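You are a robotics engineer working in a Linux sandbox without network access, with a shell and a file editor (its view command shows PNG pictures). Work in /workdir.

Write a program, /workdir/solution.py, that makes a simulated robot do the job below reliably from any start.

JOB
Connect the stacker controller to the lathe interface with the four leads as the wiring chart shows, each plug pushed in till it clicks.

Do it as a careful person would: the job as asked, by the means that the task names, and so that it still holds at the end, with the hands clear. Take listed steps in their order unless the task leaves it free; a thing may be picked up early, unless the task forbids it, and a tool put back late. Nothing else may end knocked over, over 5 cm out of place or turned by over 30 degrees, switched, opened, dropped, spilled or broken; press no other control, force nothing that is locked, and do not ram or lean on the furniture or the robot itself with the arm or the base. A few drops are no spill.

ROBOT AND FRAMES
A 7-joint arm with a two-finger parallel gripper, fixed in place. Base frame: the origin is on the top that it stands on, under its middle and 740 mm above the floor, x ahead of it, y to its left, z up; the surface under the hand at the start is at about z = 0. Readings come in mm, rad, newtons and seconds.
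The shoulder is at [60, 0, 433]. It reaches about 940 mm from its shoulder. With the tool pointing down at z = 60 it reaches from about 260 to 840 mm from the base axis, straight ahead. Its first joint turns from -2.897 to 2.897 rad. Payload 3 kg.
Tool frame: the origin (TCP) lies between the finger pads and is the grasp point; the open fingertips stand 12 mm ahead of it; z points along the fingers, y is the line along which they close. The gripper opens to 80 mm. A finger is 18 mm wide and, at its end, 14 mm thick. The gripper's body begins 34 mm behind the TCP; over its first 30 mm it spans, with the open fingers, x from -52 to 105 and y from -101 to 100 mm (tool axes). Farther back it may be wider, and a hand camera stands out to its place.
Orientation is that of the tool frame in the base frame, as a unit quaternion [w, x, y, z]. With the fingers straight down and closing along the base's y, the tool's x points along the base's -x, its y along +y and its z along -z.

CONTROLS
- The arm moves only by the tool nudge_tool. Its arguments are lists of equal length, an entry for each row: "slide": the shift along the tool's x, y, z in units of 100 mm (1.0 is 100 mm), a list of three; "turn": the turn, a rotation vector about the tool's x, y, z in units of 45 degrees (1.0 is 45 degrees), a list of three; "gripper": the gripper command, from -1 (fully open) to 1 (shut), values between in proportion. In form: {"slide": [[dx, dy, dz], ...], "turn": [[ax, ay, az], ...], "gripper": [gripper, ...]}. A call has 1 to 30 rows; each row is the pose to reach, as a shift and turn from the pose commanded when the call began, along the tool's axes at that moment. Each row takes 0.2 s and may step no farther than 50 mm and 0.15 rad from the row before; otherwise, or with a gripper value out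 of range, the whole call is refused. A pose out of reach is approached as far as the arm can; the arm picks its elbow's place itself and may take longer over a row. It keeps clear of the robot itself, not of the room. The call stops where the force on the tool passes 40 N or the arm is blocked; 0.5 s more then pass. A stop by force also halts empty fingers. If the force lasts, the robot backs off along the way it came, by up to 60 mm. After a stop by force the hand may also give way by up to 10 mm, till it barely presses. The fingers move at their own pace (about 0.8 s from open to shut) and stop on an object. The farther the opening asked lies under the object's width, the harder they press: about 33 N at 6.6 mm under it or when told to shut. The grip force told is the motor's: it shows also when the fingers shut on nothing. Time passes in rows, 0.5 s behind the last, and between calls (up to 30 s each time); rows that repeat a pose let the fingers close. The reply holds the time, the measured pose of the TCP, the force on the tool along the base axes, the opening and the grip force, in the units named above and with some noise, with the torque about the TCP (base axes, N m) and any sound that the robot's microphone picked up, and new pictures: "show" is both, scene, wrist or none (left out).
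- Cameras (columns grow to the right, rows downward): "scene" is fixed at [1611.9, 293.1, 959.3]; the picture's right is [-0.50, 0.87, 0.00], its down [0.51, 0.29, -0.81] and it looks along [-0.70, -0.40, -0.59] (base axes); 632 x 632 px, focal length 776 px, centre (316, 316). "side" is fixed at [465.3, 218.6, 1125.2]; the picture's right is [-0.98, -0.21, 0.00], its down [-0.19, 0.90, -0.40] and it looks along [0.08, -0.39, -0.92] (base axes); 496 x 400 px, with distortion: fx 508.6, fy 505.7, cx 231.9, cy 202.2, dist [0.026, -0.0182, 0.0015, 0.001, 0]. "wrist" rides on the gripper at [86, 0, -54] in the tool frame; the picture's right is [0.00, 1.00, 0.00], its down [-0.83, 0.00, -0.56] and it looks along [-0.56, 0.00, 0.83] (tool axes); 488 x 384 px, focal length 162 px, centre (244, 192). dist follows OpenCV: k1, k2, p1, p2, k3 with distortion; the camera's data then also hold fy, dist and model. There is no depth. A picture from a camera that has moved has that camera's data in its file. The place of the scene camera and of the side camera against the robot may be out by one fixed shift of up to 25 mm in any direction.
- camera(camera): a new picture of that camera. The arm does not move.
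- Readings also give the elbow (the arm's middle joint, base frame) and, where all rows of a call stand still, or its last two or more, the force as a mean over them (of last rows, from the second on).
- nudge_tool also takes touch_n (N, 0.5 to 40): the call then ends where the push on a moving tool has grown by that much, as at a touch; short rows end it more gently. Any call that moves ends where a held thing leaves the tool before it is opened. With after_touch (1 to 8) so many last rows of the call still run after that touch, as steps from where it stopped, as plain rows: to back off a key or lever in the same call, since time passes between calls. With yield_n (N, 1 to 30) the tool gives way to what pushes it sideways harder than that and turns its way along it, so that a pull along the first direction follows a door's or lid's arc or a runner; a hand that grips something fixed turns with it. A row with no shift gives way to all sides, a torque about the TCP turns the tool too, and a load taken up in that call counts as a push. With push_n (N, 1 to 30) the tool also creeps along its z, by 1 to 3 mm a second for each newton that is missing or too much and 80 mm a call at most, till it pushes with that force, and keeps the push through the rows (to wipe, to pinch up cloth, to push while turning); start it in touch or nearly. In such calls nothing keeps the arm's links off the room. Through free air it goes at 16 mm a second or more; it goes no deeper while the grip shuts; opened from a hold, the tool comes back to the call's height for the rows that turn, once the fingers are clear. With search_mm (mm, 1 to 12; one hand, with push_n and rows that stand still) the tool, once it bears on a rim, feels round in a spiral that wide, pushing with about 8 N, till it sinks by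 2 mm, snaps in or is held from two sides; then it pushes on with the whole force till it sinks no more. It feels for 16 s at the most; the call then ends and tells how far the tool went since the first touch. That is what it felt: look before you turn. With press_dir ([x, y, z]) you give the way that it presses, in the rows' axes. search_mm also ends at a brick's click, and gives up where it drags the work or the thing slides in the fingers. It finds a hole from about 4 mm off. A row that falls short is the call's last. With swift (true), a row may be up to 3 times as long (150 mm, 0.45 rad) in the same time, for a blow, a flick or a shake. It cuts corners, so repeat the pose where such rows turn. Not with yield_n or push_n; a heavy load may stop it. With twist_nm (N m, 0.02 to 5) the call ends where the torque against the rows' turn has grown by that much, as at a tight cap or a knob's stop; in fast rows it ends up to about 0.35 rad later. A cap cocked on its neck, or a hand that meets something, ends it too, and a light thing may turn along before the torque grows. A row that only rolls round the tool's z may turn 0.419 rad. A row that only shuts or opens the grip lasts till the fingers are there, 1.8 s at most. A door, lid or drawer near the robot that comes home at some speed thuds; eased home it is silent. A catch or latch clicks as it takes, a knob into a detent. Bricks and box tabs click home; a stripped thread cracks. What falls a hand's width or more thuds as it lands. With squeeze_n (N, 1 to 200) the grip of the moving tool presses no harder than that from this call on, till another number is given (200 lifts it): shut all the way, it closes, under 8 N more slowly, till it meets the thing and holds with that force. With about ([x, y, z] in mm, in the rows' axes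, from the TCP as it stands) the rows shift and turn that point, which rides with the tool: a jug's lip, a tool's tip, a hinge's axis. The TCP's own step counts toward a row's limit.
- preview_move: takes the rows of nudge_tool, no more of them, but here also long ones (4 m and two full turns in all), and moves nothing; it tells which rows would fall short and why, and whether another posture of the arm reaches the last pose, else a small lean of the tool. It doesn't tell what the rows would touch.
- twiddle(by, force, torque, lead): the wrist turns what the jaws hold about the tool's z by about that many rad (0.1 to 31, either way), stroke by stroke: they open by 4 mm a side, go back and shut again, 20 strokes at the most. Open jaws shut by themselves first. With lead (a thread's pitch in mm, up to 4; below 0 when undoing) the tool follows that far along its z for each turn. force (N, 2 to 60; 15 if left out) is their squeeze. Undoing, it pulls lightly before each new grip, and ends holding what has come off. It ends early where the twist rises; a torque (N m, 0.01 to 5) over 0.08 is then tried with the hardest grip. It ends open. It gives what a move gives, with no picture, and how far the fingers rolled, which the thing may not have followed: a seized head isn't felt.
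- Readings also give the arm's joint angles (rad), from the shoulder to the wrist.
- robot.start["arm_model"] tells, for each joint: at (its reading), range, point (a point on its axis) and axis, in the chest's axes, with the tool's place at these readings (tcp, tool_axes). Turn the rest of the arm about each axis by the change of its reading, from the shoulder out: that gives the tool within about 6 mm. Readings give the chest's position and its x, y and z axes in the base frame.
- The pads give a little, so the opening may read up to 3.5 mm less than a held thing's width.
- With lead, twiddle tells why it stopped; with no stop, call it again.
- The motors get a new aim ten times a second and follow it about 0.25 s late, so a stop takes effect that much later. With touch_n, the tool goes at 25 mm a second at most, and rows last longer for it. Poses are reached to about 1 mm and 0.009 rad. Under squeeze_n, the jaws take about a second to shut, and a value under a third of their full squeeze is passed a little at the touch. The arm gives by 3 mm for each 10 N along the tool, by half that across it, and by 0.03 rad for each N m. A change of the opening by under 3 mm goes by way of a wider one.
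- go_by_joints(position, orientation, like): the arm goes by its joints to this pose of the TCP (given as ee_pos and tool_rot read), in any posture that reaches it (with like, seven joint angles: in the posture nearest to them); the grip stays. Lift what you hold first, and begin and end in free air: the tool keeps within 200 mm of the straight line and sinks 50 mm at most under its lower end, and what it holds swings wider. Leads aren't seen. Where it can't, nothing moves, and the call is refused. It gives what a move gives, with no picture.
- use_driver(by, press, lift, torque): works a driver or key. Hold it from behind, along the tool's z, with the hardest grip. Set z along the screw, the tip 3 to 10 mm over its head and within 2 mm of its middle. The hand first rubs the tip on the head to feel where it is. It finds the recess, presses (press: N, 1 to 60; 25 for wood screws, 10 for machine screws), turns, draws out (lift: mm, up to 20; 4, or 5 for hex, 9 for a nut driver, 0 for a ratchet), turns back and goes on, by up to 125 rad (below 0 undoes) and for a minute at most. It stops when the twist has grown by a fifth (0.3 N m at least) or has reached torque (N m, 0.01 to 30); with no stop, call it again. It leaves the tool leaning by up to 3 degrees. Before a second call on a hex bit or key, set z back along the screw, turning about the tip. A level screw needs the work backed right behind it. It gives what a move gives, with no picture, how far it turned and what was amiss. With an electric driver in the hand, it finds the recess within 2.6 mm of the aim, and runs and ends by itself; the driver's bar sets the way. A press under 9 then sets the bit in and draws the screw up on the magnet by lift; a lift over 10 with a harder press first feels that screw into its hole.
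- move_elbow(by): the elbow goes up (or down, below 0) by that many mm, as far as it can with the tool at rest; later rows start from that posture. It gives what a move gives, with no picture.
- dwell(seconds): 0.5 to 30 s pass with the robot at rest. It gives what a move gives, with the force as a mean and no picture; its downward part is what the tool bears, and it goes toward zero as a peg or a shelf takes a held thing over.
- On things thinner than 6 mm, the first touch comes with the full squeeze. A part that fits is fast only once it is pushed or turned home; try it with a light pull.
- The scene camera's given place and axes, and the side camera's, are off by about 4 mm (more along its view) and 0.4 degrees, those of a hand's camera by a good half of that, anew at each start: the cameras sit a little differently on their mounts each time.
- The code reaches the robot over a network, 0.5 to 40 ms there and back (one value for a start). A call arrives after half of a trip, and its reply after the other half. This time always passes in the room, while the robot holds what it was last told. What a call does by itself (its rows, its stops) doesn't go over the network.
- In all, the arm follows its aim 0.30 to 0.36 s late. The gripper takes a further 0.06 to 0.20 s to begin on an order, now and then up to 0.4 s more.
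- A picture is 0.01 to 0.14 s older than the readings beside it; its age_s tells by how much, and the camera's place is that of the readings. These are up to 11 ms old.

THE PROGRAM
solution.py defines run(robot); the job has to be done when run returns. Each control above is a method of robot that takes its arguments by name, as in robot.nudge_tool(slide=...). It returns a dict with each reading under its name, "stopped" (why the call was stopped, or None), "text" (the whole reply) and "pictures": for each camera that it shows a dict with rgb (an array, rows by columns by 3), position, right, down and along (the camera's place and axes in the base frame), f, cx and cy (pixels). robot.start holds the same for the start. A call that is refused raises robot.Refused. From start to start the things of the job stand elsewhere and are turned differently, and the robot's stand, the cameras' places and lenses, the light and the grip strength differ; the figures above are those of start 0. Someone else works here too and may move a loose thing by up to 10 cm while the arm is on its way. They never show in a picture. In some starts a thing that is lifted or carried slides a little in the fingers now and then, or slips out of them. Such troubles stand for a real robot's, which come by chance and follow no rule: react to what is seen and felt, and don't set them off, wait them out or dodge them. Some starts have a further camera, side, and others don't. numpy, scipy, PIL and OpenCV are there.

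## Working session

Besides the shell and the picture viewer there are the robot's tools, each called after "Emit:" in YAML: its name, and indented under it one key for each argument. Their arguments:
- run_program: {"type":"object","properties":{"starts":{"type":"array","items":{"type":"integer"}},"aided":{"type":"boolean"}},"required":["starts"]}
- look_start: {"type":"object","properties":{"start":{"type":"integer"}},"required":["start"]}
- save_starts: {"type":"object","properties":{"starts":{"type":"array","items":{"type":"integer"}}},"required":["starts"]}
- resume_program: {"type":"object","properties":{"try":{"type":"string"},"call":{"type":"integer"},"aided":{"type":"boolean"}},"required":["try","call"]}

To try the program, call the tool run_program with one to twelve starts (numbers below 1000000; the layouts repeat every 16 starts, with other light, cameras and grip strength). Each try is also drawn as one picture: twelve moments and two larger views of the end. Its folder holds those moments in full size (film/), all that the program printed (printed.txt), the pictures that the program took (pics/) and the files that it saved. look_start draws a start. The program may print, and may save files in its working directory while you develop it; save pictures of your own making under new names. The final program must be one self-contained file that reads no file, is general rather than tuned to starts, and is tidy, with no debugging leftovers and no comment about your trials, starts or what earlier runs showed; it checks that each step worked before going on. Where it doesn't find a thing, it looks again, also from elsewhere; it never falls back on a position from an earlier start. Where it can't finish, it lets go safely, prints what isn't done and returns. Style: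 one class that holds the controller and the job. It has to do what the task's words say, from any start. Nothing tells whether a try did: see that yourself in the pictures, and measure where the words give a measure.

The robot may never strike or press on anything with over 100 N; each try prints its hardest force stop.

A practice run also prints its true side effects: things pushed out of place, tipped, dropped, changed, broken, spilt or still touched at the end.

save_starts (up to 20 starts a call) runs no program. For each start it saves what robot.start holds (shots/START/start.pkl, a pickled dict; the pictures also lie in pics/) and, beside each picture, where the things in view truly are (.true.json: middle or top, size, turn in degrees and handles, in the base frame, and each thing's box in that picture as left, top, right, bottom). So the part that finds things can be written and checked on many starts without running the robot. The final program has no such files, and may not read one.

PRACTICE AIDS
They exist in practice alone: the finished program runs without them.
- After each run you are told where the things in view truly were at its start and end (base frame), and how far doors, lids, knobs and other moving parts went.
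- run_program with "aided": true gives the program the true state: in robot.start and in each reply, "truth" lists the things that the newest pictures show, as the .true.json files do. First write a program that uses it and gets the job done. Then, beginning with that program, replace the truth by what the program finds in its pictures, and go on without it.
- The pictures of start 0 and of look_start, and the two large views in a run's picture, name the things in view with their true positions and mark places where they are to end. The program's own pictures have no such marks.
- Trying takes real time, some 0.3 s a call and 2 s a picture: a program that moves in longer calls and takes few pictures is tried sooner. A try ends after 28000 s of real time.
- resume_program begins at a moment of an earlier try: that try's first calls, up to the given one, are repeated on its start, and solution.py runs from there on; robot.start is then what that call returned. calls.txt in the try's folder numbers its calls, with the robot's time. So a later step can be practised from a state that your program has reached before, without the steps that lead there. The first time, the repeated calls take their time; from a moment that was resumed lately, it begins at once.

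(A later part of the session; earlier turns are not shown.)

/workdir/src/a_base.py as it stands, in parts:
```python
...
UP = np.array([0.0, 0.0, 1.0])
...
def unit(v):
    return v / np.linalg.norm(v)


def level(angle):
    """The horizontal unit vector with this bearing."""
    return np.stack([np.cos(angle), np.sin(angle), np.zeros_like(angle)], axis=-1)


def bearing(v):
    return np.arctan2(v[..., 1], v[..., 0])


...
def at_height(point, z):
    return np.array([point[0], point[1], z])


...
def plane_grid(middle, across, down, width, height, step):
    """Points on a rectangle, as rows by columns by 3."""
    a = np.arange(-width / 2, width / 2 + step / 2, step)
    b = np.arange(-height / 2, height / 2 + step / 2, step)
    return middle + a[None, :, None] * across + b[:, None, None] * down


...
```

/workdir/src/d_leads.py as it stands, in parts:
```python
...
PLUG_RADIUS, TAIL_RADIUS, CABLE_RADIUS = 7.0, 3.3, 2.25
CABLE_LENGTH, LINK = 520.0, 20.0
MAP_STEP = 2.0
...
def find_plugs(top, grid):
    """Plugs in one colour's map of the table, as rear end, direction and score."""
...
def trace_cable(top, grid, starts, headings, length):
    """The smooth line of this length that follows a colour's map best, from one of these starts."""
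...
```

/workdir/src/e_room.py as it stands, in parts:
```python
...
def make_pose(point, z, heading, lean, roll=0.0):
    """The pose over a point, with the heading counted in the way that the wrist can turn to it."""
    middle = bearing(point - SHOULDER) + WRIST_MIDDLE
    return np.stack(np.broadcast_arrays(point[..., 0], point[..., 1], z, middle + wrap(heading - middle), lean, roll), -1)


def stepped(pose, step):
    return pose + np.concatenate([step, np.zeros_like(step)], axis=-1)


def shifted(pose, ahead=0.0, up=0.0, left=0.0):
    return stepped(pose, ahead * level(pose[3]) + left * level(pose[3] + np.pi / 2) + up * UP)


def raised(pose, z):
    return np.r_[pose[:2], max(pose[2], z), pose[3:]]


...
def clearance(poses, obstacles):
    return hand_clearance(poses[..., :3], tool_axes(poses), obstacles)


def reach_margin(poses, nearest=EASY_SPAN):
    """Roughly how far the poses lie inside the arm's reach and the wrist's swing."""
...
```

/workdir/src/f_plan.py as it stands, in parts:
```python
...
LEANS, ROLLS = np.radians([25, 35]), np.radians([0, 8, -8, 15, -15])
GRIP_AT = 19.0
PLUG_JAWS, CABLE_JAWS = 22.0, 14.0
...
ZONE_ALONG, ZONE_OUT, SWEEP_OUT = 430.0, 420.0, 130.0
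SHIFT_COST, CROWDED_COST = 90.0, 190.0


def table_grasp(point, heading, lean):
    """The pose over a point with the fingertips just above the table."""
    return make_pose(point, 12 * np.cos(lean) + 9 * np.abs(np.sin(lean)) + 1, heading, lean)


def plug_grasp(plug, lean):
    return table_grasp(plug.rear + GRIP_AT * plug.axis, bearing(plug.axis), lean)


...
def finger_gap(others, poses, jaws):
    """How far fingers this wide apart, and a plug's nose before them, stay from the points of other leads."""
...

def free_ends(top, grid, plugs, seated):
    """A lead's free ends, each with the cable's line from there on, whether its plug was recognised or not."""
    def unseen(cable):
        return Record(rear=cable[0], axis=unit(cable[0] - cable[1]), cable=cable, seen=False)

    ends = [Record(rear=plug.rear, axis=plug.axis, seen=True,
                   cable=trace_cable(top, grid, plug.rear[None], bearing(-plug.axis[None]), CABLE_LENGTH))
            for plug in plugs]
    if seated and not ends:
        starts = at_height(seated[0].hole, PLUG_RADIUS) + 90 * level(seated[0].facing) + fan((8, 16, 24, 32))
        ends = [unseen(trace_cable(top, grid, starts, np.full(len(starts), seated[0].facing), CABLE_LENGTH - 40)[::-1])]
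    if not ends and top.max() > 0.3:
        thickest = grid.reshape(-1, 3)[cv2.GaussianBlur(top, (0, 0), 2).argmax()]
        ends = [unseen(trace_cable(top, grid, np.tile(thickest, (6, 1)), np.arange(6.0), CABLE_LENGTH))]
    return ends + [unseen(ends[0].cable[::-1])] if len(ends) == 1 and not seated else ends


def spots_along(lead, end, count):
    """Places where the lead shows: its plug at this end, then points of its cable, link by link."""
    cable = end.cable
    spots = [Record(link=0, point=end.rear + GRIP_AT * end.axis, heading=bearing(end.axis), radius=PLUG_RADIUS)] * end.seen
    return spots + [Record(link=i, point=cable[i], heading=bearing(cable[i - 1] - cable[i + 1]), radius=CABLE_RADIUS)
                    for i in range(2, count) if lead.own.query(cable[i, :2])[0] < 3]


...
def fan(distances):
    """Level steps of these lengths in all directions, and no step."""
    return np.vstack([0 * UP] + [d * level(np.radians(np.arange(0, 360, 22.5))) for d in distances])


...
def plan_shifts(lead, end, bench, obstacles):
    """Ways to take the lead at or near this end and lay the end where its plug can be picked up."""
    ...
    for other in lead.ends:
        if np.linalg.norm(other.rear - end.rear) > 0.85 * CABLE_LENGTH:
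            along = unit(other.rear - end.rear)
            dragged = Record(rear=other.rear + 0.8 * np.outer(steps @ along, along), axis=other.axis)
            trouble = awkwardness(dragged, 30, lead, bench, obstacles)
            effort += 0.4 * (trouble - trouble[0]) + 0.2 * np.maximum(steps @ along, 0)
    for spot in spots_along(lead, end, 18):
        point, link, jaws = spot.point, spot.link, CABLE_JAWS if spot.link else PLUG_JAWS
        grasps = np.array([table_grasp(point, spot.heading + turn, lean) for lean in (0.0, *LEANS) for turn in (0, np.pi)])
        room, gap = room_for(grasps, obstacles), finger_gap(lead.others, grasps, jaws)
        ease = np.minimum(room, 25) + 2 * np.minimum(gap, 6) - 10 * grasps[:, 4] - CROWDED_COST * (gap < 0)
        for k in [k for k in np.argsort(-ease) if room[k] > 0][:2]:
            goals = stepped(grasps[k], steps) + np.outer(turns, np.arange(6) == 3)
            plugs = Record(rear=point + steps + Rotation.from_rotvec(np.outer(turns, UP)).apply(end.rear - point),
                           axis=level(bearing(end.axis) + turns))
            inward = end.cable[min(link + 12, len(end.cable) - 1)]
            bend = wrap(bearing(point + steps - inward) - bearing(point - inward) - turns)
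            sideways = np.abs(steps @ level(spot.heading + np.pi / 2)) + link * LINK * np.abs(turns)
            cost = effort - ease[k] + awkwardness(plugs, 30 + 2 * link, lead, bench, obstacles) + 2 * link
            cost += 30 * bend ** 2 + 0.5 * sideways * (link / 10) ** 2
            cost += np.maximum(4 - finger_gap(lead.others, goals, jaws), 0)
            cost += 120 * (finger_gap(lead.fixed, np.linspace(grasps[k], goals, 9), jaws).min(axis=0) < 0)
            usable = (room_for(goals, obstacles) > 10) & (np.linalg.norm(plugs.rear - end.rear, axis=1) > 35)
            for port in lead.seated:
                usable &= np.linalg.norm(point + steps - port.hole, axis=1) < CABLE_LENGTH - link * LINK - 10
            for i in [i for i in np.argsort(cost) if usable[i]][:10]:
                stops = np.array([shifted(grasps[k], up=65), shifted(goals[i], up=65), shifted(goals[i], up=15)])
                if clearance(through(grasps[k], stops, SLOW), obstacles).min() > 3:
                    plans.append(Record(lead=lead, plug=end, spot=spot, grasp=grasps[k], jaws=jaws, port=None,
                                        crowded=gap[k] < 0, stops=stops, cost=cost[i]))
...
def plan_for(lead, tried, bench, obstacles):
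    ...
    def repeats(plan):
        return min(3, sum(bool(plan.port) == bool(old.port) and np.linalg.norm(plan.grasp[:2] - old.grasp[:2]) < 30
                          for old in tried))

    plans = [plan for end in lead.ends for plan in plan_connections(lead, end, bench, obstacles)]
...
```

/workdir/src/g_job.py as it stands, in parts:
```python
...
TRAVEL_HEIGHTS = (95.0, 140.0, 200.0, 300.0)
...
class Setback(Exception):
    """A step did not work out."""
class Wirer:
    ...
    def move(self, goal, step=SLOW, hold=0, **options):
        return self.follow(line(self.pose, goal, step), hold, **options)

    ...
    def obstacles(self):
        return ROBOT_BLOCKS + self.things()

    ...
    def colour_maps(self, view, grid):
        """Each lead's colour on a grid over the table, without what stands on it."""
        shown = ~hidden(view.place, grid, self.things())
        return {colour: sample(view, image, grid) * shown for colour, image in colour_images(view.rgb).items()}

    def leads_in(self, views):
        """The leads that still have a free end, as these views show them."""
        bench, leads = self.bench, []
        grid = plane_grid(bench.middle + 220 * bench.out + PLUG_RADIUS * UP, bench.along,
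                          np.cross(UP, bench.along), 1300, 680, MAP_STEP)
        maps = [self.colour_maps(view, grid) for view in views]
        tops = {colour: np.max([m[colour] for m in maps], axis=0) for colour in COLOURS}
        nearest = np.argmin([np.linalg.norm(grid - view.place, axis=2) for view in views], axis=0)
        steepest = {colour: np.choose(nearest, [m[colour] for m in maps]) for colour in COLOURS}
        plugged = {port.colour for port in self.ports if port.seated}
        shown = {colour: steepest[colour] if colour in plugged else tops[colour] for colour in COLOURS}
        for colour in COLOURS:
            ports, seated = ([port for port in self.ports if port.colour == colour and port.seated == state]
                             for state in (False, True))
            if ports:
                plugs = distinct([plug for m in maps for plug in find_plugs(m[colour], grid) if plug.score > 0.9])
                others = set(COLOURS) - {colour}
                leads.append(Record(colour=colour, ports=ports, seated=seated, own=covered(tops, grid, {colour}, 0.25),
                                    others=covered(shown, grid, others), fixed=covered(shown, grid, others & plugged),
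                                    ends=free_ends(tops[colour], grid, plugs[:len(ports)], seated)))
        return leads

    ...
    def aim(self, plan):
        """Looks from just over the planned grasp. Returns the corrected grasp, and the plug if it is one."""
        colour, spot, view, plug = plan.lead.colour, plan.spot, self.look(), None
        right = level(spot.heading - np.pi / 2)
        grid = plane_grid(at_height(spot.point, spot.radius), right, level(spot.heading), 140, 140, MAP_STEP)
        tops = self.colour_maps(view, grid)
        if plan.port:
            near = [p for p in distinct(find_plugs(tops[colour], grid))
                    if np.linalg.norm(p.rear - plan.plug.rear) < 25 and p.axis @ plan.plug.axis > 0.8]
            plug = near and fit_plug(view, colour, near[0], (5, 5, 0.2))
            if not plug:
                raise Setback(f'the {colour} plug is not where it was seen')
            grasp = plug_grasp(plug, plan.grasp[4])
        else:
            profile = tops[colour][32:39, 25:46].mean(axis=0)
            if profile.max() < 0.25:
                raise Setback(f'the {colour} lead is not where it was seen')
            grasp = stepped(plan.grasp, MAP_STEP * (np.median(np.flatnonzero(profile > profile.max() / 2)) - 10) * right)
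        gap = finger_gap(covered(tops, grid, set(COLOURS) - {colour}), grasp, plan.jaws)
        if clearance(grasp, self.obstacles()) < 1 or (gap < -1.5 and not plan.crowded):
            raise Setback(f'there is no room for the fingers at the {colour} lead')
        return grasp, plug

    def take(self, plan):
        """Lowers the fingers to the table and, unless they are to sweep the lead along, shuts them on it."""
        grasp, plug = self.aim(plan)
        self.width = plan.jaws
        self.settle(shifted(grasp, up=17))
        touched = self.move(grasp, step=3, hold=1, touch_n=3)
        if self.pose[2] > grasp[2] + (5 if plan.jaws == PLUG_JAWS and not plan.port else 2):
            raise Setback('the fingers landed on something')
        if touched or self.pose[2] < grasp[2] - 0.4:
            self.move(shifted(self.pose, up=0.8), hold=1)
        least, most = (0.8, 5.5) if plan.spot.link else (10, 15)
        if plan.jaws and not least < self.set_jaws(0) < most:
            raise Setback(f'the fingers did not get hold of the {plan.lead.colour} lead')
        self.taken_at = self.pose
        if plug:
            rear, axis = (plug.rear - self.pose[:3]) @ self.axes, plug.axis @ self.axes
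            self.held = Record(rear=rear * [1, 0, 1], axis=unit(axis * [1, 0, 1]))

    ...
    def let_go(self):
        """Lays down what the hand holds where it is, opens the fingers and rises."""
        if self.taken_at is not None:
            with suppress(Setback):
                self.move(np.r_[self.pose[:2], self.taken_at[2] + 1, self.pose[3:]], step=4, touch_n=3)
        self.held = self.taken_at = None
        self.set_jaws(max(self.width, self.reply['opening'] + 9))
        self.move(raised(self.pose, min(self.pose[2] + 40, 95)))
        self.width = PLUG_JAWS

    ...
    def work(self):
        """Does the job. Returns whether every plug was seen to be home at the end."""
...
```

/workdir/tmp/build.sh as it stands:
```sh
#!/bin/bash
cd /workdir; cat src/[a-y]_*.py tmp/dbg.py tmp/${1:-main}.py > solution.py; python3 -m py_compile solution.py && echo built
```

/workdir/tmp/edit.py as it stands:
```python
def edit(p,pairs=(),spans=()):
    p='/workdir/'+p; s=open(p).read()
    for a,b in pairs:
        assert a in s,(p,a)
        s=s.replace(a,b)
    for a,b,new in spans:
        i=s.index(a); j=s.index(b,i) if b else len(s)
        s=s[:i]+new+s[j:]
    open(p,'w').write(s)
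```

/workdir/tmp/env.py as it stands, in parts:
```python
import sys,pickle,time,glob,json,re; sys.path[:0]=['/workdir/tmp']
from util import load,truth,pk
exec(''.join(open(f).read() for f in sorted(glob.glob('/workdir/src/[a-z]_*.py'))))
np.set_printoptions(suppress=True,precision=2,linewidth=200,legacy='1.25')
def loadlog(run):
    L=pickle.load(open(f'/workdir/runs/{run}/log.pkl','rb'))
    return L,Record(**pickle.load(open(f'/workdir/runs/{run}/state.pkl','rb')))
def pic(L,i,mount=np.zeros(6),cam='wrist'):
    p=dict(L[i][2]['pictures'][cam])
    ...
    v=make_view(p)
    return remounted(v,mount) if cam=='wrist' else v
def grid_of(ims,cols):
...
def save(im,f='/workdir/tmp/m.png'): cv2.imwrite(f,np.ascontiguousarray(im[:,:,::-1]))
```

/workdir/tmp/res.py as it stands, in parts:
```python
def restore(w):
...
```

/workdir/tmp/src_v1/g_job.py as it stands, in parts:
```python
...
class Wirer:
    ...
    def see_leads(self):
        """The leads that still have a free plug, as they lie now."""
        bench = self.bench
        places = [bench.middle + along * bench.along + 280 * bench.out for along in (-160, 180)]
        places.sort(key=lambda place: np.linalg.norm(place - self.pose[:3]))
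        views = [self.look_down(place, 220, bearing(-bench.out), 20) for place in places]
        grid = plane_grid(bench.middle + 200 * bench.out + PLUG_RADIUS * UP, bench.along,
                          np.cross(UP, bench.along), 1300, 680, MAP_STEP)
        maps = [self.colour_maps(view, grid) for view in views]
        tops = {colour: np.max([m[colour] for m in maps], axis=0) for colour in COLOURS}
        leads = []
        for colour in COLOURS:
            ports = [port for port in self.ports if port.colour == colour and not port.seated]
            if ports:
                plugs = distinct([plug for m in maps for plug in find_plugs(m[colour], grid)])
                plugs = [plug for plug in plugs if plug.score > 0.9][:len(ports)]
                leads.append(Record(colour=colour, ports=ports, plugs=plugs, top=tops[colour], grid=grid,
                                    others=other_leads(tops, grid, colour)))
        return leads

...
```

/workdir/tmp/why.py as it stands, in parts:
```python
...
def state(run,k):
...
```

View /workdir/tmp/m.png

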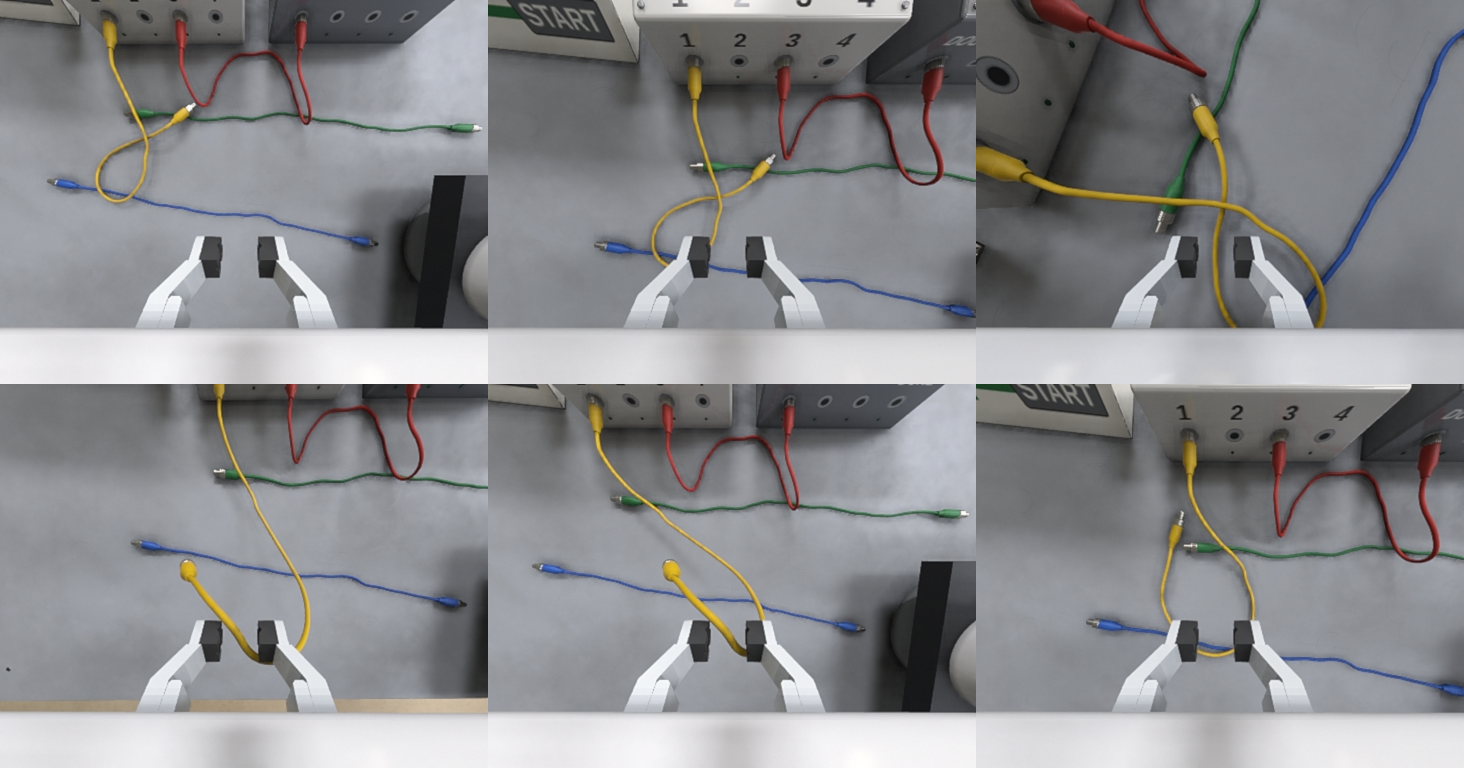

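```bash
cd /workdir && cat > tmp/t1.py <<'E'
exec(open('/workdir/tmp/why.py').read().split("if __name__")[0])
ims=[]
for k in (9,11,13,15,18):
    w,views=state('021_start9',k); b=w.bench
    uv=lambda p:(round((p[:3]-b.middle)@b.along),round((p[:3]-b.middle)@b.out))
    grid = plane_grid(b.middle + 220 * b.out + PLUG_RADIUS * UP, b.along, np.cross(UP, b.along), 1300, 680, MAP_STEP)
    for v in views:
        m=w.colour_maps(v,grid)
        print(k,uv(v.place),[(uv(p.rear),round(np.degrees(bearing(p.axis))),round(float(p.score),2)) for p in find_plugs(m['red'],grid)])
    print([(uv(e.rear),e.seen) for l in w.leads_in(views) if l.colour=='red' for e in l.ends])
    if k==13: ims=[v.rgb for v in views]
save(cv2.resize(grid_of(ims,2),None,fx=1.4,fy=1.4))
E
python3 tmp/t1.py
```

```text
9 (179, 262) [((18, 187), -172, 0.82), ((127, 84), -120, 0.73), ((165, 116), -157, 0.69), ((235, 239), -30, 0.68), ((165, 116), -157, 0.69), ((129, 86), -127, 0.73), ((147, 106), 38, 0.65), ((145, 226), -157, 0.64)]
9 (18, 216) [((145, 82), -120, 0.8), ((140, 75), -112, 0.86), ((152, 95), 53, 0.74), ((1, 188), 0, 0.65), ((260, 187), 83, 0.72), ((260, 182), -105, 0.72), ((154, 97), 53, 0.72), ((253, 163), -127, 0.64)]
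9 (46, 195) [((143, 80), -120, 0.83), ((140, 77), -112, 0.86), ((237, 235), -30, 0.77), ((147, 87), 60, 0.73), ((22, 187), -172, 0.7), ((247, 231), -45, 0.77), ((149, 89), 60, 0.73), ((261, 189), -97, 0.74)]
9 (198, 230) [((18, 187), -172, 0.84), ((235, 239), -30, 0.71), ((123, 84), -120, 0.74), ((163, 118), -157, 0.69), ((163, 118), -157, 0.69), ((145, 108), 38, 0.65), ((235, 239), -30, 0.71)]
[((52, 187), False)]
11 (178, 262) [((20, 187), -172, 0.83), ((127, 84), -120, 0.75), ((165, 116), -157, 0.69), ((232, 240), -22, 0.71), ((147, 106), 38, 0.66), ((129, 86), -127, 0.74), ((225, 242), -15, 0.7)]
11 (18, 217) [((140, 77), -112, 0.87), ((143, 82), -120, 0.81), ((26, 189), -172, 0.72), ((239, 235), -30, 0.75), ((150, 95), 53, 0.73), ((150, 95), 53, 0.73), ((260, 182), -105, 0.72), ((263, 211), 120, 0.72)]
11 (45, 195) [((143, 84), -120, 0.75), ((20, 187), -172, 0.74), ((140, 77), -112, 0.85), ((150, 95), 53, 0.74), ((237, 235), -30, 0.75), ((237, 235), -30, 0.75), ((150, 95), 53, 0.74), ((260, 182), -105, 0.74)]
11 (200, 232) [((18, 187), -172, 0.85), ((123, 84), -127, 0.74), ((235, 239), -30, 0.71), ((163, 118), -157, 0.68), ((163, 118), -157, 0.68), ((143, 106), 38, 0.65), ((227, 242), -15, 0.68)]
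[((52, 186), False)]
13 (177, 262) [((18, 187), -172, 0.86), ((223, 241), -7, 0.77), ((133, 84), -127, 0.74), ((169, 114), -157, 0.7), ((242, 238), 165, 0.72), ((173, 116), -157, 0.66), ((223, 241), -7, 0.77)]
13 (19, 215) [((142, 73), -112, 0.85), ((147, 80), -120, 0.81), ((242, 236), 165, 0.78), ((154, 93), 53, 0.72), ((209, 238), 8, 0.78), ((184, 231), -172, 0.64), ((25, 188), -180, 0.7), ((199, 235), 15, 0.75)]
13 (23, 202) [((146, 71), -112, 0.9), ((149, 78), -120, 0.79), ((155, 85), 60, 0.77), ((24, 187), 173, 0.72), ((263, 185), -97, 0.79), ((155, 85), 60, 0.77), ((262, 187), 83, 0.76), ((264, 183), 83, 0.74)]
13 (201, 233) [((18, 187), -172, 0.82), ((229, 240), -15, 0.75), ((128, 87), 53, 0.7), ((127, 84), -127, 0.75), ((244, 238), 165, 0.71), ((167, 116), -157, 0.67), ((229, 240), -15, 0.75)]
[((146, 71), True)]
15 (179, 262) [((21, 188), -180, 0.83), ((229, 242), -15, 0.75), ((131, 84), -127, 0.74), ((169, 116), -157, 0.69), ((201, 237), 15, 0.69), ((223, 241), -7, 0.73), ((169, 116), -157, 0.69)]
15 (17, 218) [((142, 75), -112, 0.87), ((145, 80), -120, 0.8), ((151, 87), 60, 0.74), ((24, 187), 173, 0.73), ((221, 241), -7, 0.74), ((182, 231), -172, 0.62), ((240, 238), 165, 0.71), ((153, 89), 60, 0.73)]
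15 (24, 198) [((144, 71), -112, 0.9), ((139, 59), 75, 0.75), ((186, 119), -150, 0.76), ((186, 119), -150, 0.76), ((144, 71), -112, 0.9), ((261, 187), -97, 0.79), ((262, 189), 83, 0.79), ((22, 189), -172, 0.66)]
15 (202, 236) [((20, 189), -172, 0.82), ((125, 84), -127, 0.74), ((165, 116), -157, 0.69), ((229, 242), -15, 0.73), ((249, 235), 158, 0.72), ((165, 116), -157, 0.69), ((201, 237), 15, 0.69)]
[((144, 71), True)]
18 (179, 263) [((18, 189), -172, 0.92), ((229, 244), -15, 0.74), ((131, 86), -120, 0.74), ((160, 114), -150, 0.67), ((201, 239), 15, 0.66), ((225, 243), -7, 0.72), ((164, 116), -150, 0.66)]
18 (18, 215) [((142, 75), -112, 0.88), ((145, 82), -120, 0.78), ((25, 188), -180, 0.77), ((223, 243), -7, 0.77), ((184, 123), -150, 0.74), ((249, 237), 158, 0.76), ((223, 243), -7, 0.77), ((236, 242), 173, 0.72)]
18 (17, 202) [((24, 189), -172, 0.79), ((146, 73), -112, 0.9), ((149, 80), -120, 0.76), ((155, 89), 60, 0.78), ((225, 243), -7, 0.77), ((262, 193), 83, 0.78), ((244, 240), 165, 0.77), ((261, 189), -97, 0.77)]
18 (200, 234) [((18, 189), -172, 0.9), ((18, 189), -172, 0.9), ((237, 243), -30, 0.74), ((125, 84), -127, 0.74), ((156, 114), -150, 0.68), ((125, 84), -127, 0.74), ((229, 244), -15, 0.73)]
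[((18, 189), True)]
```

View /workdir/tmp/m.png

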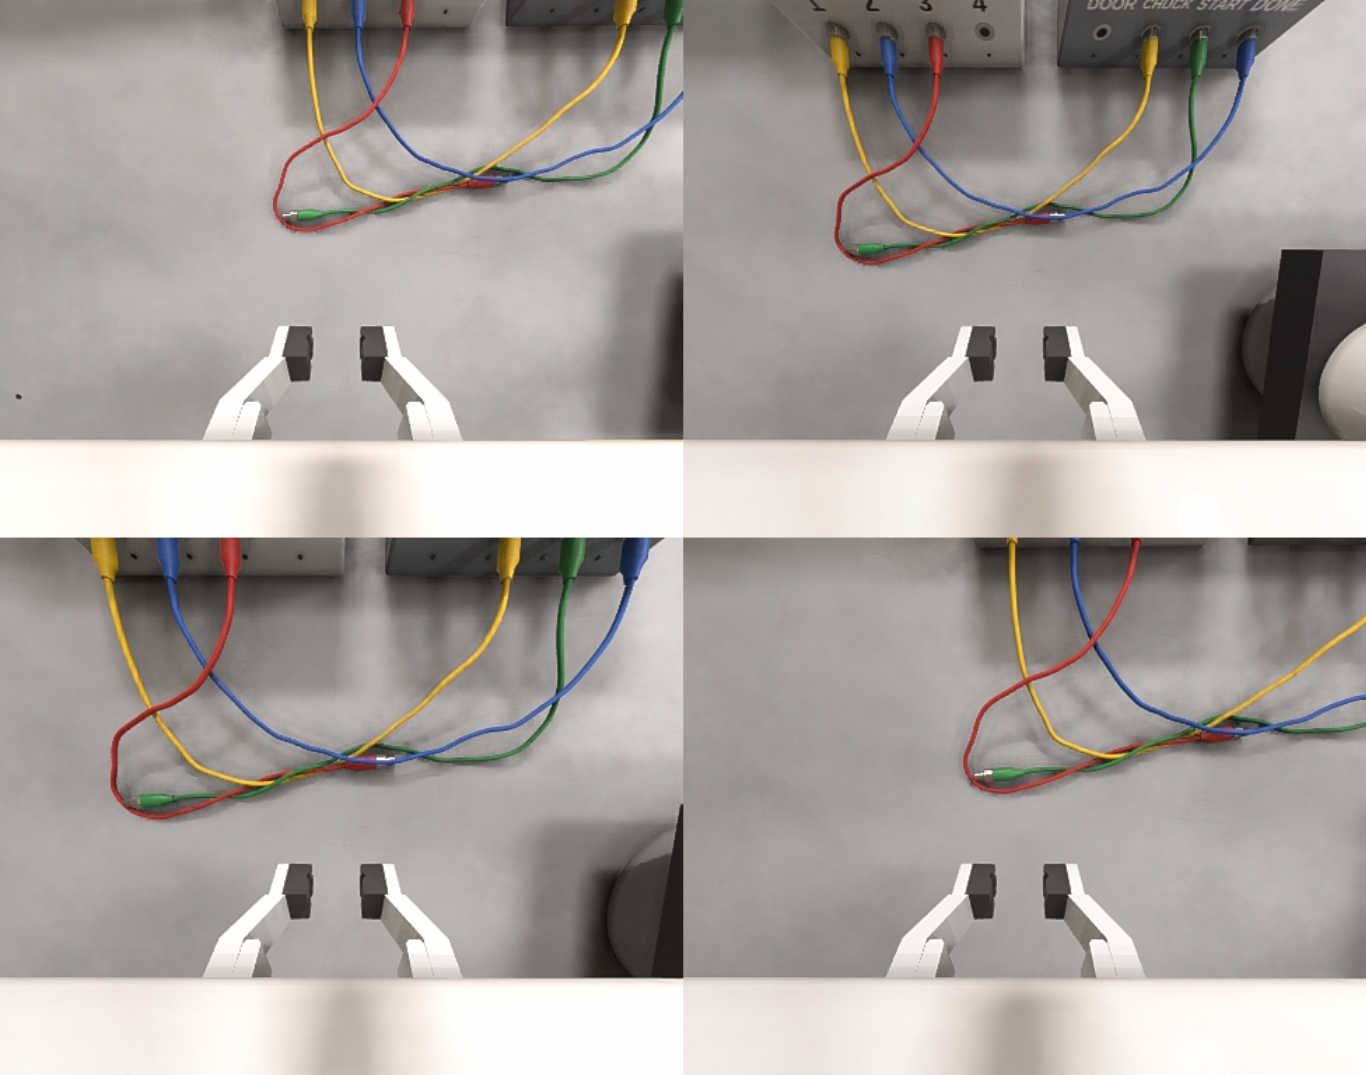

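```bash
cd /workdir && cp -r src tmp/src_021 && cat > tmp/e1.py <<'E'
exec(open('/workdir/tmp/edit.py').read())
edit('src/f_plan.py', pairs=[
("SHIFT_COST, CROWDED_COST = 90.0, 190.0","SHIFT_COST, CROWDED_COST = 90.0, 75.0"),
('''def table_grasp(point, heading, lean):
    """The pose over a point with the fingertips just above the table."""
    return make_pose(point, 12 * np.cos(lean) + 9 * np.abs(np.sin(lean)) + 1, heading, lean)
''','''def table_grasp(point, heading, lean, roll=0.0):
    """The pose over a point with the fingertips just above the table."""
    z = 12 * np.cos(lean) + 9 * np.abs(np.sin(lean)) + 25 * np.abs(np.sin(roll)) + 1
    return make_pose(point, z, heading, lean, roll)
'''),
("    return table_grasp(plug.rear + GRIP_AT * plug.axis, bearing(plug.axis), lean)",
 "    return table_grasp(plug.rear + GRIP_AT * plug.axis, bearing(plug.axis), lean)"),
('''        grasps = np.array([table_grasp(point, spot.heading + turn, lean) for lean in (0.0, *LEANS) for turn in (0, np.pi)])
''','''        tilts = [(lean, 0.0) for lean in (0.0, *LEANS)] + [(0.0, roll) for roll in ROLLS[1:3] if not link]
        grasps = np.array([table_grasp(point, spot.heading + turn, *tilt) for tilt in tilts for turn in (0, np.pi)])
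'''),
('''        ease = np.minimum(room, 25) + 2 * np.minimum(gap, 6) - 10 * grasps[:, 4] - CROWDED_COST * (gap < 0)
''','''        ease = np.minimum(room, 25) + 2 * np.minimum(gap, 6) - np.abs(grasps[:, 4:]) @ [10, 120]
        ease -= CROWDED_COST * (gap < 0) * (4 if link else 0.7)
'''),
("cost += 120 * (finger_gap(lead.fixed, np.linspace(grasps[k], goals, 9), jaws).min(axis=0) < 0)",
 "cost += 80 * (finger_gap(lead.fixed, np.linspace(grasps[k], goals, 9)[3:], jaws).min(axis=0) < 0)"),
('''        return min(3, sum(bool(plan.port) == bool(old.port) and np.linalg.norm(plan.grasp[:2] - old.grasp[:2]) < 30
                          for old in tried))
''','''        begun = [old.begun for old in tried
                 if (old.port is None) == (plan.port is None) and np.linalg.norm(plan.grasp[:2] - old.grasp[:2]) < 30]
        return begun.count(True) + min(begun.count(False), 2)
'''),
], spans=[
("def free_ends(", "def spots_along(", '''def free_ends(top, grid, plugs, seated):
    """A lead's free ends, each with the cable's line from there on, whether its plug was recognised or not."""
    def from_plug(plug):
        cable = trace_cable(top, grid, plug.rear[None], bearing(-plug.axis[None]), CABLE_LENGTH)
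        return Record(rear=plug.rear, axis=plug.axis, cable=cable, seen=True)

    def from_cable(cable):
        axis = unit(cable[0] - cable[1])
        faint = [p for p in plugs if p.score > 0.75 and np.linalg.norm(p.rear - cable[0]) < 55 and p.axis @ axis > 0.8]
        return from_plug(faint[0]) if faint else Record(rear=cable[0], axis=axis, cable=cable, seen=False)

    clear = [p for p in plugs if p.score > 0.9 + sum(0.12 for port in seated if np.linalg.norm(p.rear - port.hole) < 130)]
    ends = [from_plug(plug) for plug in clear[:2 - len(seated)]]
    if seated and not ends:
        starts = at_height(seated[0].hole, PLUG_RADIUS) + 90 * level(seated[0].facing) + fan((8, 16, 24, 32))
        cable = trace_cable(top, grid, starts, np.full(len(starts), seated[0].facing), CABLE_LENGTH - 40)
        ends = [from_cable(cable[::-1])]
    if not ends and top.max() > 0.3:
        thickest = grid.reshape(-1, 3)[cv2.GaussianBlur(top, (0, 0), 2).argmax()]
        ends = [from_cable(trace_cable(top, grid, np.tile(thickest, (6, 1)), np.arange(6.0), CABLE_LENGTH))]
    return ends + [from_cable(ends[0].cable[::-1])] if len(ends) == 1 and not seated else ends


'''),
])
edit('src/g_job.py', pairs=[
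("for plug in find_plugs(m[colour], grid) if plug.score > 0.9])","for plug in find_plugs(m[colour], grid)])"),
("plugs[:len(ports)], seated","plugs, seated"),
('''            raise Setback(f'there is no room for the fingers at the {colour} lead')
        return grasp, plug
''','''            raise Setback(f'there is no room for the fingers at the {colour} lead')
        if plan.jaws == PLUG_JAWS:
            grasp[2] = max(grasp[2] + 0.8, table_grasp(grasp[:3], *grasp[3:5])[2] + 2 * CABLE_RADIUS * (gap < 0))
        return grasp, plug
'''),
('''        if self.pose[2] > grasp[2] + (5 if plan.jaws == PLUG_JAWS and not plan.port else 2):
''','''        if self.pose[2] > table_grasp(grasp[:3], *grasp[3:5])[2] + (5.6 if plan.jaws == PLUG_JAWS else 2):
'''),
('''        """Lays down what the hand holds where it is, opens the fingers and rises."""''',
 '''        """Lays down what the hand holds where it is, and draws the open fingers back so that no loop stays on them."""'''),
('''        self.move(raised(self.pose, min(self.pose[2] + 40, 95)))
''','''        if self.pose[2] < TRAVEL_HEIGHTS[0]:
            back = stepped(self.pose, -50 * self.axes[:, 2])
            self.move(back if clearance(back, self.obstacles()) > 3 else shifted(self.pose, up=40))
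'''),
])
E
python3 tmp/e1.py; for k in 5 9 13; do echo; python3 tmp/why.py 021_start9 $k 4; done; echo; python3 tmp/why.py 021_start8 9 4; python3 tmp/why.py 021_start8 13 4; grep -n "see_leads$" -A1 runs/021_start9/log.txt | grep nudge | cut -c1-30 | head -12
```

```text
red [((-156, 200), 165, True, 27, [-1, 78, -1, 16, 110, -1]), ((359, 164), 7, True, 27, [93, 21, 52, 74, 21, 52])]
    C 270 (378, 167) lean 25 -> (440, 464) roll 0 440 None
    C 277 (378, 167) lean 35 -> (440, 464) roll 0 440 None
    C 284 (378, 167) lean 25 -> (272, 458) roll 0 440 None
    C 288 (378, 167) lean 25 -> (260, 98) roll 0 180 [-0.8  1.3  0.6  1.4 -1.   0.3 -3. ]
green [((171, 194), 0, True, 27, [43, 40, -2, 44, 40, -2])]
    C 99 (190, 195) lean 25 -> (106, 129) roll 0 119 [-0.8  0.9  0.3  1.9 -2.3 -0.  -1.4]
    C 100 (190, 195) lean 25 -> (160, 104) roll 0 119 [-0.8  0.9  0.3  1.9 -2.3 -0.  -1.4]
    C 101 (190, 195) lean 25 -> (106, 129) roll 0 180 [-0.8  0.9  0.3  1.9 -2.3 -0.  -1.4]
    C 103 (190, 195) lean 25 -> (160, 104) roll 0 180 [-1.1  1.   0.6  2.  -2.1  0.2 -1.9]
blue [((353, 255), 0, True, 27, [137, 71, 52, 127, 71, 52]), ((-171, 233), 180, True, 27, [-1, 52, -2, 10, 81, -2])]
    C 250 (372, 255) lean 25 -> (365, 382) roll 0 260 [-0.5  1.1  0.3  1.6 -1.   0.1 -2.6]
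    C 251 (372, 255) lean 25 -> (411, 352) roll 0 260 [-0.5  1.1  0.3  1.6 -1.   0.1 -2.6]
    C 253 (372, 255) lean 25 -> (299, 380) roll 0 360 None
    C 253 (372, 255) lean 25 -> (441, 307) roll 0 260 [-0.5  1.1  0.3  1.6 -1.   0.1 -2.6]

red [((18, 187), -173, True, 27, [53, 205, -2, 50, 239, -2])]
    C 97 (0, 184) lean 25 -> (-39, 125) roll 0 119 [-0.8  0.6  0.3  2.4 -0.7  0.7  0.1]
    C 99 (0, 184) lean 25 -> (10, 90) roll 0 119 [-0.8  0.6  0.3  2.4 -0.7  0.7  0.1]
    C 100 (0, 184) lean 25 -> (-39, 125) roll 0 180 [-0.8  0.6  0.3  2.4 -0.7  0.7  0.1]
    C 101 (0, 184) lean 25 -> (10, 90) roll 0 180 [-0.8  0.6  0.3  2.4 -0.7  0.7  0.1]
green [((201, 219), 0, True, 27, [67, 51, -2, 67, 51, -2])]
    C 99 (220, 219) lean 25 -> (116, 138) roll 0 119 [-0.7  0.9  0.3  1.9 -2.1  0.  -1.6]
    C 100 (220, 219) lean 25 -> (171, 114) roll 0 119 [-0.7  0.9  0.3  1.9 -2.1  0.  -1.6]
    C 101 (220, 219) lean 25 -> (116, 138) roll 0 180 [-0.7  0.9  0.3  1.9 -2.1  0.  -1.6]
    C 102 (220, 219) lean 25 -> (171, 114) roll 0 180 [-0.3  0.9  0.   2.2 -0.5 -0.3 -3. ]

red [((18, 187), -173, True, 27, [53, 205, -2, 50, 239, -2])]
    C 97 (0, 184) lean 25 -> (-39, 125) roll 0 119 [-0.8  0.6  0.3  2.4 -0.7  0.7  0.1]
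    C 99 (0, 184) lean 25 -> (10, 90) roll 0 119 [-0.8  0.6  0.3  2.4 -0.7  0.7  0.1]
    C 100 (0, 184) lean 25 -> (-39, 125) roll 0 180 [-0.8  0.6  0.3  2.4 -0.7  0.7  0.1]
    C 101 (0, 184) lean 25 -> (10, 90) roll 0 180 [-0.8  0.6  0.3  2.4 -0.7  0.7  0.1]
green [((205, 220), 7, True, 27, [66, 27, -2, 64, 27, -2])]
    C 100 (224, 223) lean 25 -> (118, 139) roll 0 119 [-0.7  0.9  0.3  1.9 -2.  -0.  -1.9]
    C 101 (224, 223) lean 25 -> (173, 116) roll 0 119 [-0.7  0.9  0.3  1.9 -2.  -0.  -1.9]
    C 102 (224, 223) lean 25 -> (118, 139) roll 0 180 [-0.7  0.9  0.3  1.9 -2.  -0.  -1.9]
    C 103 (224, 223) lean 25 -> (173, 116) roll 0 180 [-0.4  0.9  0.   2.1 -0.8 -0.3 -2.9]

green [((176, 122), 0, True, 27, [2, 17, 12, 4, 17, 12]), ((-344, 138), 180, True, 27, [-20, 34, 58, -20, 46, 58])]
    S 227 (-185, 135) lean 0 -> (-157, 163) roll 0 78 [-1.6  0.6  0.3  2.6 -2.1  0.2  1. ]
    S 237 (-40, 118) lean 35 -> (144, 302) roll 0 81 [-0.9  0.7  0.3  2.3 -0.8  0.9 -0. ]
    S 239 (-185, 135) lean 25 -> (-157, 163) roll 0 81 [-1.3  0.5  0.3  2.7 -1.1  0.5  0.3]
    S 243 (-40, 118) lean 25 -> (144, 302) roll 0 81 [-1.   0.6  0.3  2.4 -0.8  0.7  0. ]
blue [((328, 241), -8, True, 27, [113, 92, 58, 107, 92, 58]), ((-182, 341), 172, True, 27, [-11, 26, 58, 2, 55, 58])]
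    C 241 (347, 238) lean 25 -> (349, 104) roll 0 180 [-0.5  1.1  0.3  1.6 -1.2  0.1 -2.2]
    C 242 (347, 238) lean 25 -> (349, 104) roll 0 119 [-0.5  1.1  0.3  1.6 -1.2  0.1 -2.2]
    C 246 (347, 238) lean 25 -> (387, 151) roll 0 260 [-0.5  1.1  0.3  1.6 -1.2  0.1 -2.2]
    C 247 (347, 238) lean 25 -> (418, 196) roll 0 260 [-0.5  1.1  0.3  1.6 -1.2  0.1 -2.2]
green [((213, 105), -15, True, 27, [-7, 68, 18, -6, 68, 18]), ((-308, 118), 180, True, 27, [0, 51, 58, 0, 66, 58])]
    S 152 (-327, 118) lean 0 -> (-342, 81) roll -8 81 [-0.8  0.6 -0.3  2.7  1.8  0.2  0.3]
    S 152 (-327, 118) lean 0 -> (-342, 81) roll 8 81 [-2.2  0.6  0.3  2.7 -1.8  0.2 -0.2]
    S 476 (57, 138) lean 25 -> (242, 215) roll 0 81 [-1.4  0.9  0.6  2.2 -2.6  0.2 -1.5]
    S 476 (57, 138) lean 0 -> (242, 215) roll 0 78 [-1.   0.7  0.3  2.3 -1.   0.2 -2.7]
26-   #17 nudge 12  t 41.4 [58
46-   #33 nudge 7  t 75.2 [25.
84-   #56 nudge 11  t 124.4 [4
104-   #72 nudge 15  t 161.7 [
139-   #92 nudge 11  t 208.4 [
176-   #114 nudge 11  t 258.5 
200-   #130 nudge 19  t 295.0 
240-   #155 nudge 11  t 377.6 
279-   #179 nudge 12  t 429.8 
320-   #205 nudge 11  t 525.4 
343-   #221 nudge 13  t 567.5 
367-   #237 nudge 19  t 612.5 
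```

```bash
cd /workdir && cat > tmp/t1.py <<'E'
exec(open('/workdir/tmp/why.py').read().split("if __name__")[0])
for k in (9,13):
    w,views=state('021_start8',k); b=w.bench; obs=w.obstacles()
    uv=lambda p:(round((p[:3]-b.middle)@b.along),round((p[:3]-b.middle)@b.out))
    l=[l for l in w.leads_in(views) if l.colour=='green'][0]
    for e in l.ends:
        sp=spots_along(l,e,1)[0]
        g=np.array([table_grasp(sp.point,sp.heading+t,*tilt) for tilt in [(0,0),(.436,0),(0,.14),(0,-.14)] for t in (0,np.pi)])
        print(uv(e.rear),clearance(g,obs).round(),reach_margin(g).round(),finger_gap(l.others,g,22).round())
        for p in sorted(plan_shifts(l,e,b,obs),key=lambda p:p.cost)[:4]: print('   ',round(p.cost),p.spot.link,uv(p.grasp),np.degrees(p.grasp[4:]),uv(p.stops[-1]))
E
python3 tmp/t1.py
```

```text
(176, 122) [-3. -3.  2.  1.  4. -3. -3.  4.] [ 17. 169.  17.  91.  17. 160.  17. 178.] [12. 10. 12. 10. 12. 10. 12. 10.]
    237 11 (-40, 118) [35.  0.] (144, 302)
    243 11 (-40, 118) [25.  0.] (144, 302)
    427 3 (117, 129) [35.  0.] (317, 129)
    435 7 (38, 129) [0. 0.] (223, 206)
(-344, 138) [-20. -20. -20. -20. -14. -28. -28. -14.] [29. 29. 34. 41. 35. 26. 26. 35.] [58. 58. 58. 58. 58. 58. 58. 58.]
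    227 8 (-185, 135) [0. 0.] (-157, 163)
    239 8 (-185, 135) [25.  0.] (-157, 163)
    249 6 (-225, 142) [35.  0.] (16, 242)
    251 9 (-166, 131) [25.  0.] (-181, 168)
(213, 105) [ -5.  -5.  -7.  -7.   0. -13. -13.   0.] [ 68. 130.  68.  46.  68. 127.  68. 134.] [18. 15. 18. 15. 18. 15. 18. 15.]
    476 8 (57, 138) [25.  0.] (242, 215)
    476 8 (57, 138) [0. 0.] (242, 215)
    506 9 (38, 142) [0. 0.] (95, 281)
    506 9 (38, 142) [0. 0.] (95, 281)
(-308, 118) [ 0.  0.  0.  0.  6. -8. -8.  6.] [39. 39. 51. 47. 47. 34. 34. 47.] [58. 58. 58. 58. 58. 58. 58. 58.]
    152 0 (-327, 118) [ 0. -8.] (-342, 81)
    152 0 (-327, 118) [0. 8.] (-342, 81)
    517 6 (-189, 132) [25.  0.] (-5, 316)
    533 7 (-169, 135) [0. 0.] (15, 319)
```

```bash
cd /workdir && cat > tmp/e1.py <<'E'
exec(open('/workdir/tmp/edit.py').read())
edit('src/f_plan.py', pairs=[
("[(0.0, roll) for roll in ROLLS[1:3] if not link]","[(0.0, roll) for roll in np.radians([10, -10]) if not link]"),
("@ [10, 120]","@ [10, 100]"),
])
E
python3 tmp/e1.py; python3 tmp/why.py 021_start8 9 3 | head -4; cat > tmp/body.py <<'E'
def main(w):
    restore(w)
    globals()['MOST_STEPS'] = 12
    print(w.work(), sum(p.seated for p in w.ports))
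E
python3 tmp/mkres.py 021_start9 204 tmp/body.py && tmp/build.sh res
```

```text
green [((176, 122), 0, True, 27, [2, 17, 12, 4, 17, 12]), ((-344, 138), 180, True, 27, [-20, 34, 58, -20, 46, 58])]
    S 117 (195, 122) lean 0 -> (380, 199) roll 10 82 [-0.7  0.8  0.3  2.  -1.   0.5 -2.8]
    S 117 (195, 122) lean 0 -> (380, 199) roll -10 82 [-0.7  0.8  0.3  2.  -1.   0.5  0.4]
    S 227 (-185, 135) lean 0 -> (-157, 163) roll 0 78 [-1.6  0.6  0.3  2.6 -2.1  0.2  1. ]
[('yellow', 'stacker'), ('yellow', 'lathe'), ('blue', 'stacker'), ('blue', 'lathe'), ('red', 'stacker'), ('green', 'lathe')]
built
```

Emit:
resume_program:
  try: "021_start9"
  call: 204

```text
start 9: the program ran to its end; ended at 717 s after 78 calls; force stops 0; side effects: none; picture: runs/022_start9/film.png
truly, at the start (base frame, mm): yellow lead middle [470.0, -247.0, 4.0]; yellow plug middle [749.0, -295.0, 7.0], turned -91.0 degrees; yellow plug middle [191.0, -207.0, 7.0], turned -88.0 degrees; blue lead middle [492.0, -106.0, 3.0]; blue plug middle [776.0, -95.0, 7.0], turned -87.0 degrees; blue plug middle [207.0, -116.0, 7.0], turned -87.0 degrees; red lead middle [500.0, -201.0, 4.0]; red plug middle [782.0, -183.0, 7.0], turned -81.0 degrees; red plug middle [233.0, -152.0, 7.0], turned 179.0 degrees; green lead middle [371.0, -249.0, 5.0]; green plug middle [643.0, -176.0, 8.0], turned -155.0 degrees; green plug middle [89.0, -260.0, 7.0], turned -94.0 degrees
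truly, at the end (base frame, mm): yellow lead middle [448.0, -206.0, 26.0]; yellow plug middle [610.0, -335.0, 50.0], turned -178.0 degrees; yellow plug middle [290.0, -335.0, 50.0], turned 53.0 degrees; blue lead middle [369.0, -227.0, 31.0]; blue plug middle [559.0, -334.0, 50.0], turned -26.0 degrees; blue plug middle [190.0, -335.0, 50.0], turned 137.0 degrees; red lead middle [445.0, -191.0, 23.0]; red plug middle [510.0, -335.0, 50.0], turned -163.0 degrees; red plug middle [340.0, -335.0, 50.0], turned 133.0 degrees; green lead middle [352.0, -200.0, 21.0]; green plug middle [460.0, -335.0, 50.0], turned -110.0 degrees; green plug middle [240.0, -335.0, 50.0], turned 119.0 degrees
True 8
real 197 calls 78
```

```bash
cd /workdir && grep -E "^@|^!|HELD|gap_at|click|snap|pop" runs/022_start9/log.txt | sed 's/j \[.*\]//' | cut -c1-150; ls runs/022_start9/film | head -20
```

```text
@ PLAN 1 red lathe cost 97 [ 401.5 -166.5   15.7  187.5   25.     0. ] top 119
  HELD tip [34.53, -0.01, -14.24] rear [-18.47, 0.01, -14.33]
   #21 nudge 10  t 582.3 [339.9, -327.5, 63.7] F [-1.9, 19.4, 0.2] w 12.6  snap 
@ PLAN 3 green shift cost 169 [ 551.6 -106.9   13.   202.5    0.     0. ] top 78
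@ PLAN 5 green shift cost 123 [601.6 -94.9  13.  202.5   0.    0. ] top 78
@ PLAN 7 green stacker cost 10 [ 641.5 -112.5   15.7  360.    25.     0. ] top 119
  HELD tip [35.77, 0.03, -9.31] rear [-17.23, 0.01, -9.15]
   #71 nudge 11  t 705.9 [460.1, -326.3, 59.4] F [-5.4, 20.9, 6.7] w 12.6  snap 
= gap_at 1.02 (0.0s)
= gap_at 0.35 (0.0s)
= gap_at 1.02 (0.0s)
= gap_at 0.55 (0.0s)
= gap_at 0.65 (0.0s)
= gap_at 0.70 (0.0s)
= gap_at 0.38 (0.0s)
= gap_at 0.34 (0.0s)
00_0s.png
01_30s.png
02_57s.png
03_89s.png
04_120s.png
05_162s.png
06_222s.png
07_282s.png
08_362s.png
09_459s.png
10_586s.png
11_717s.png
```

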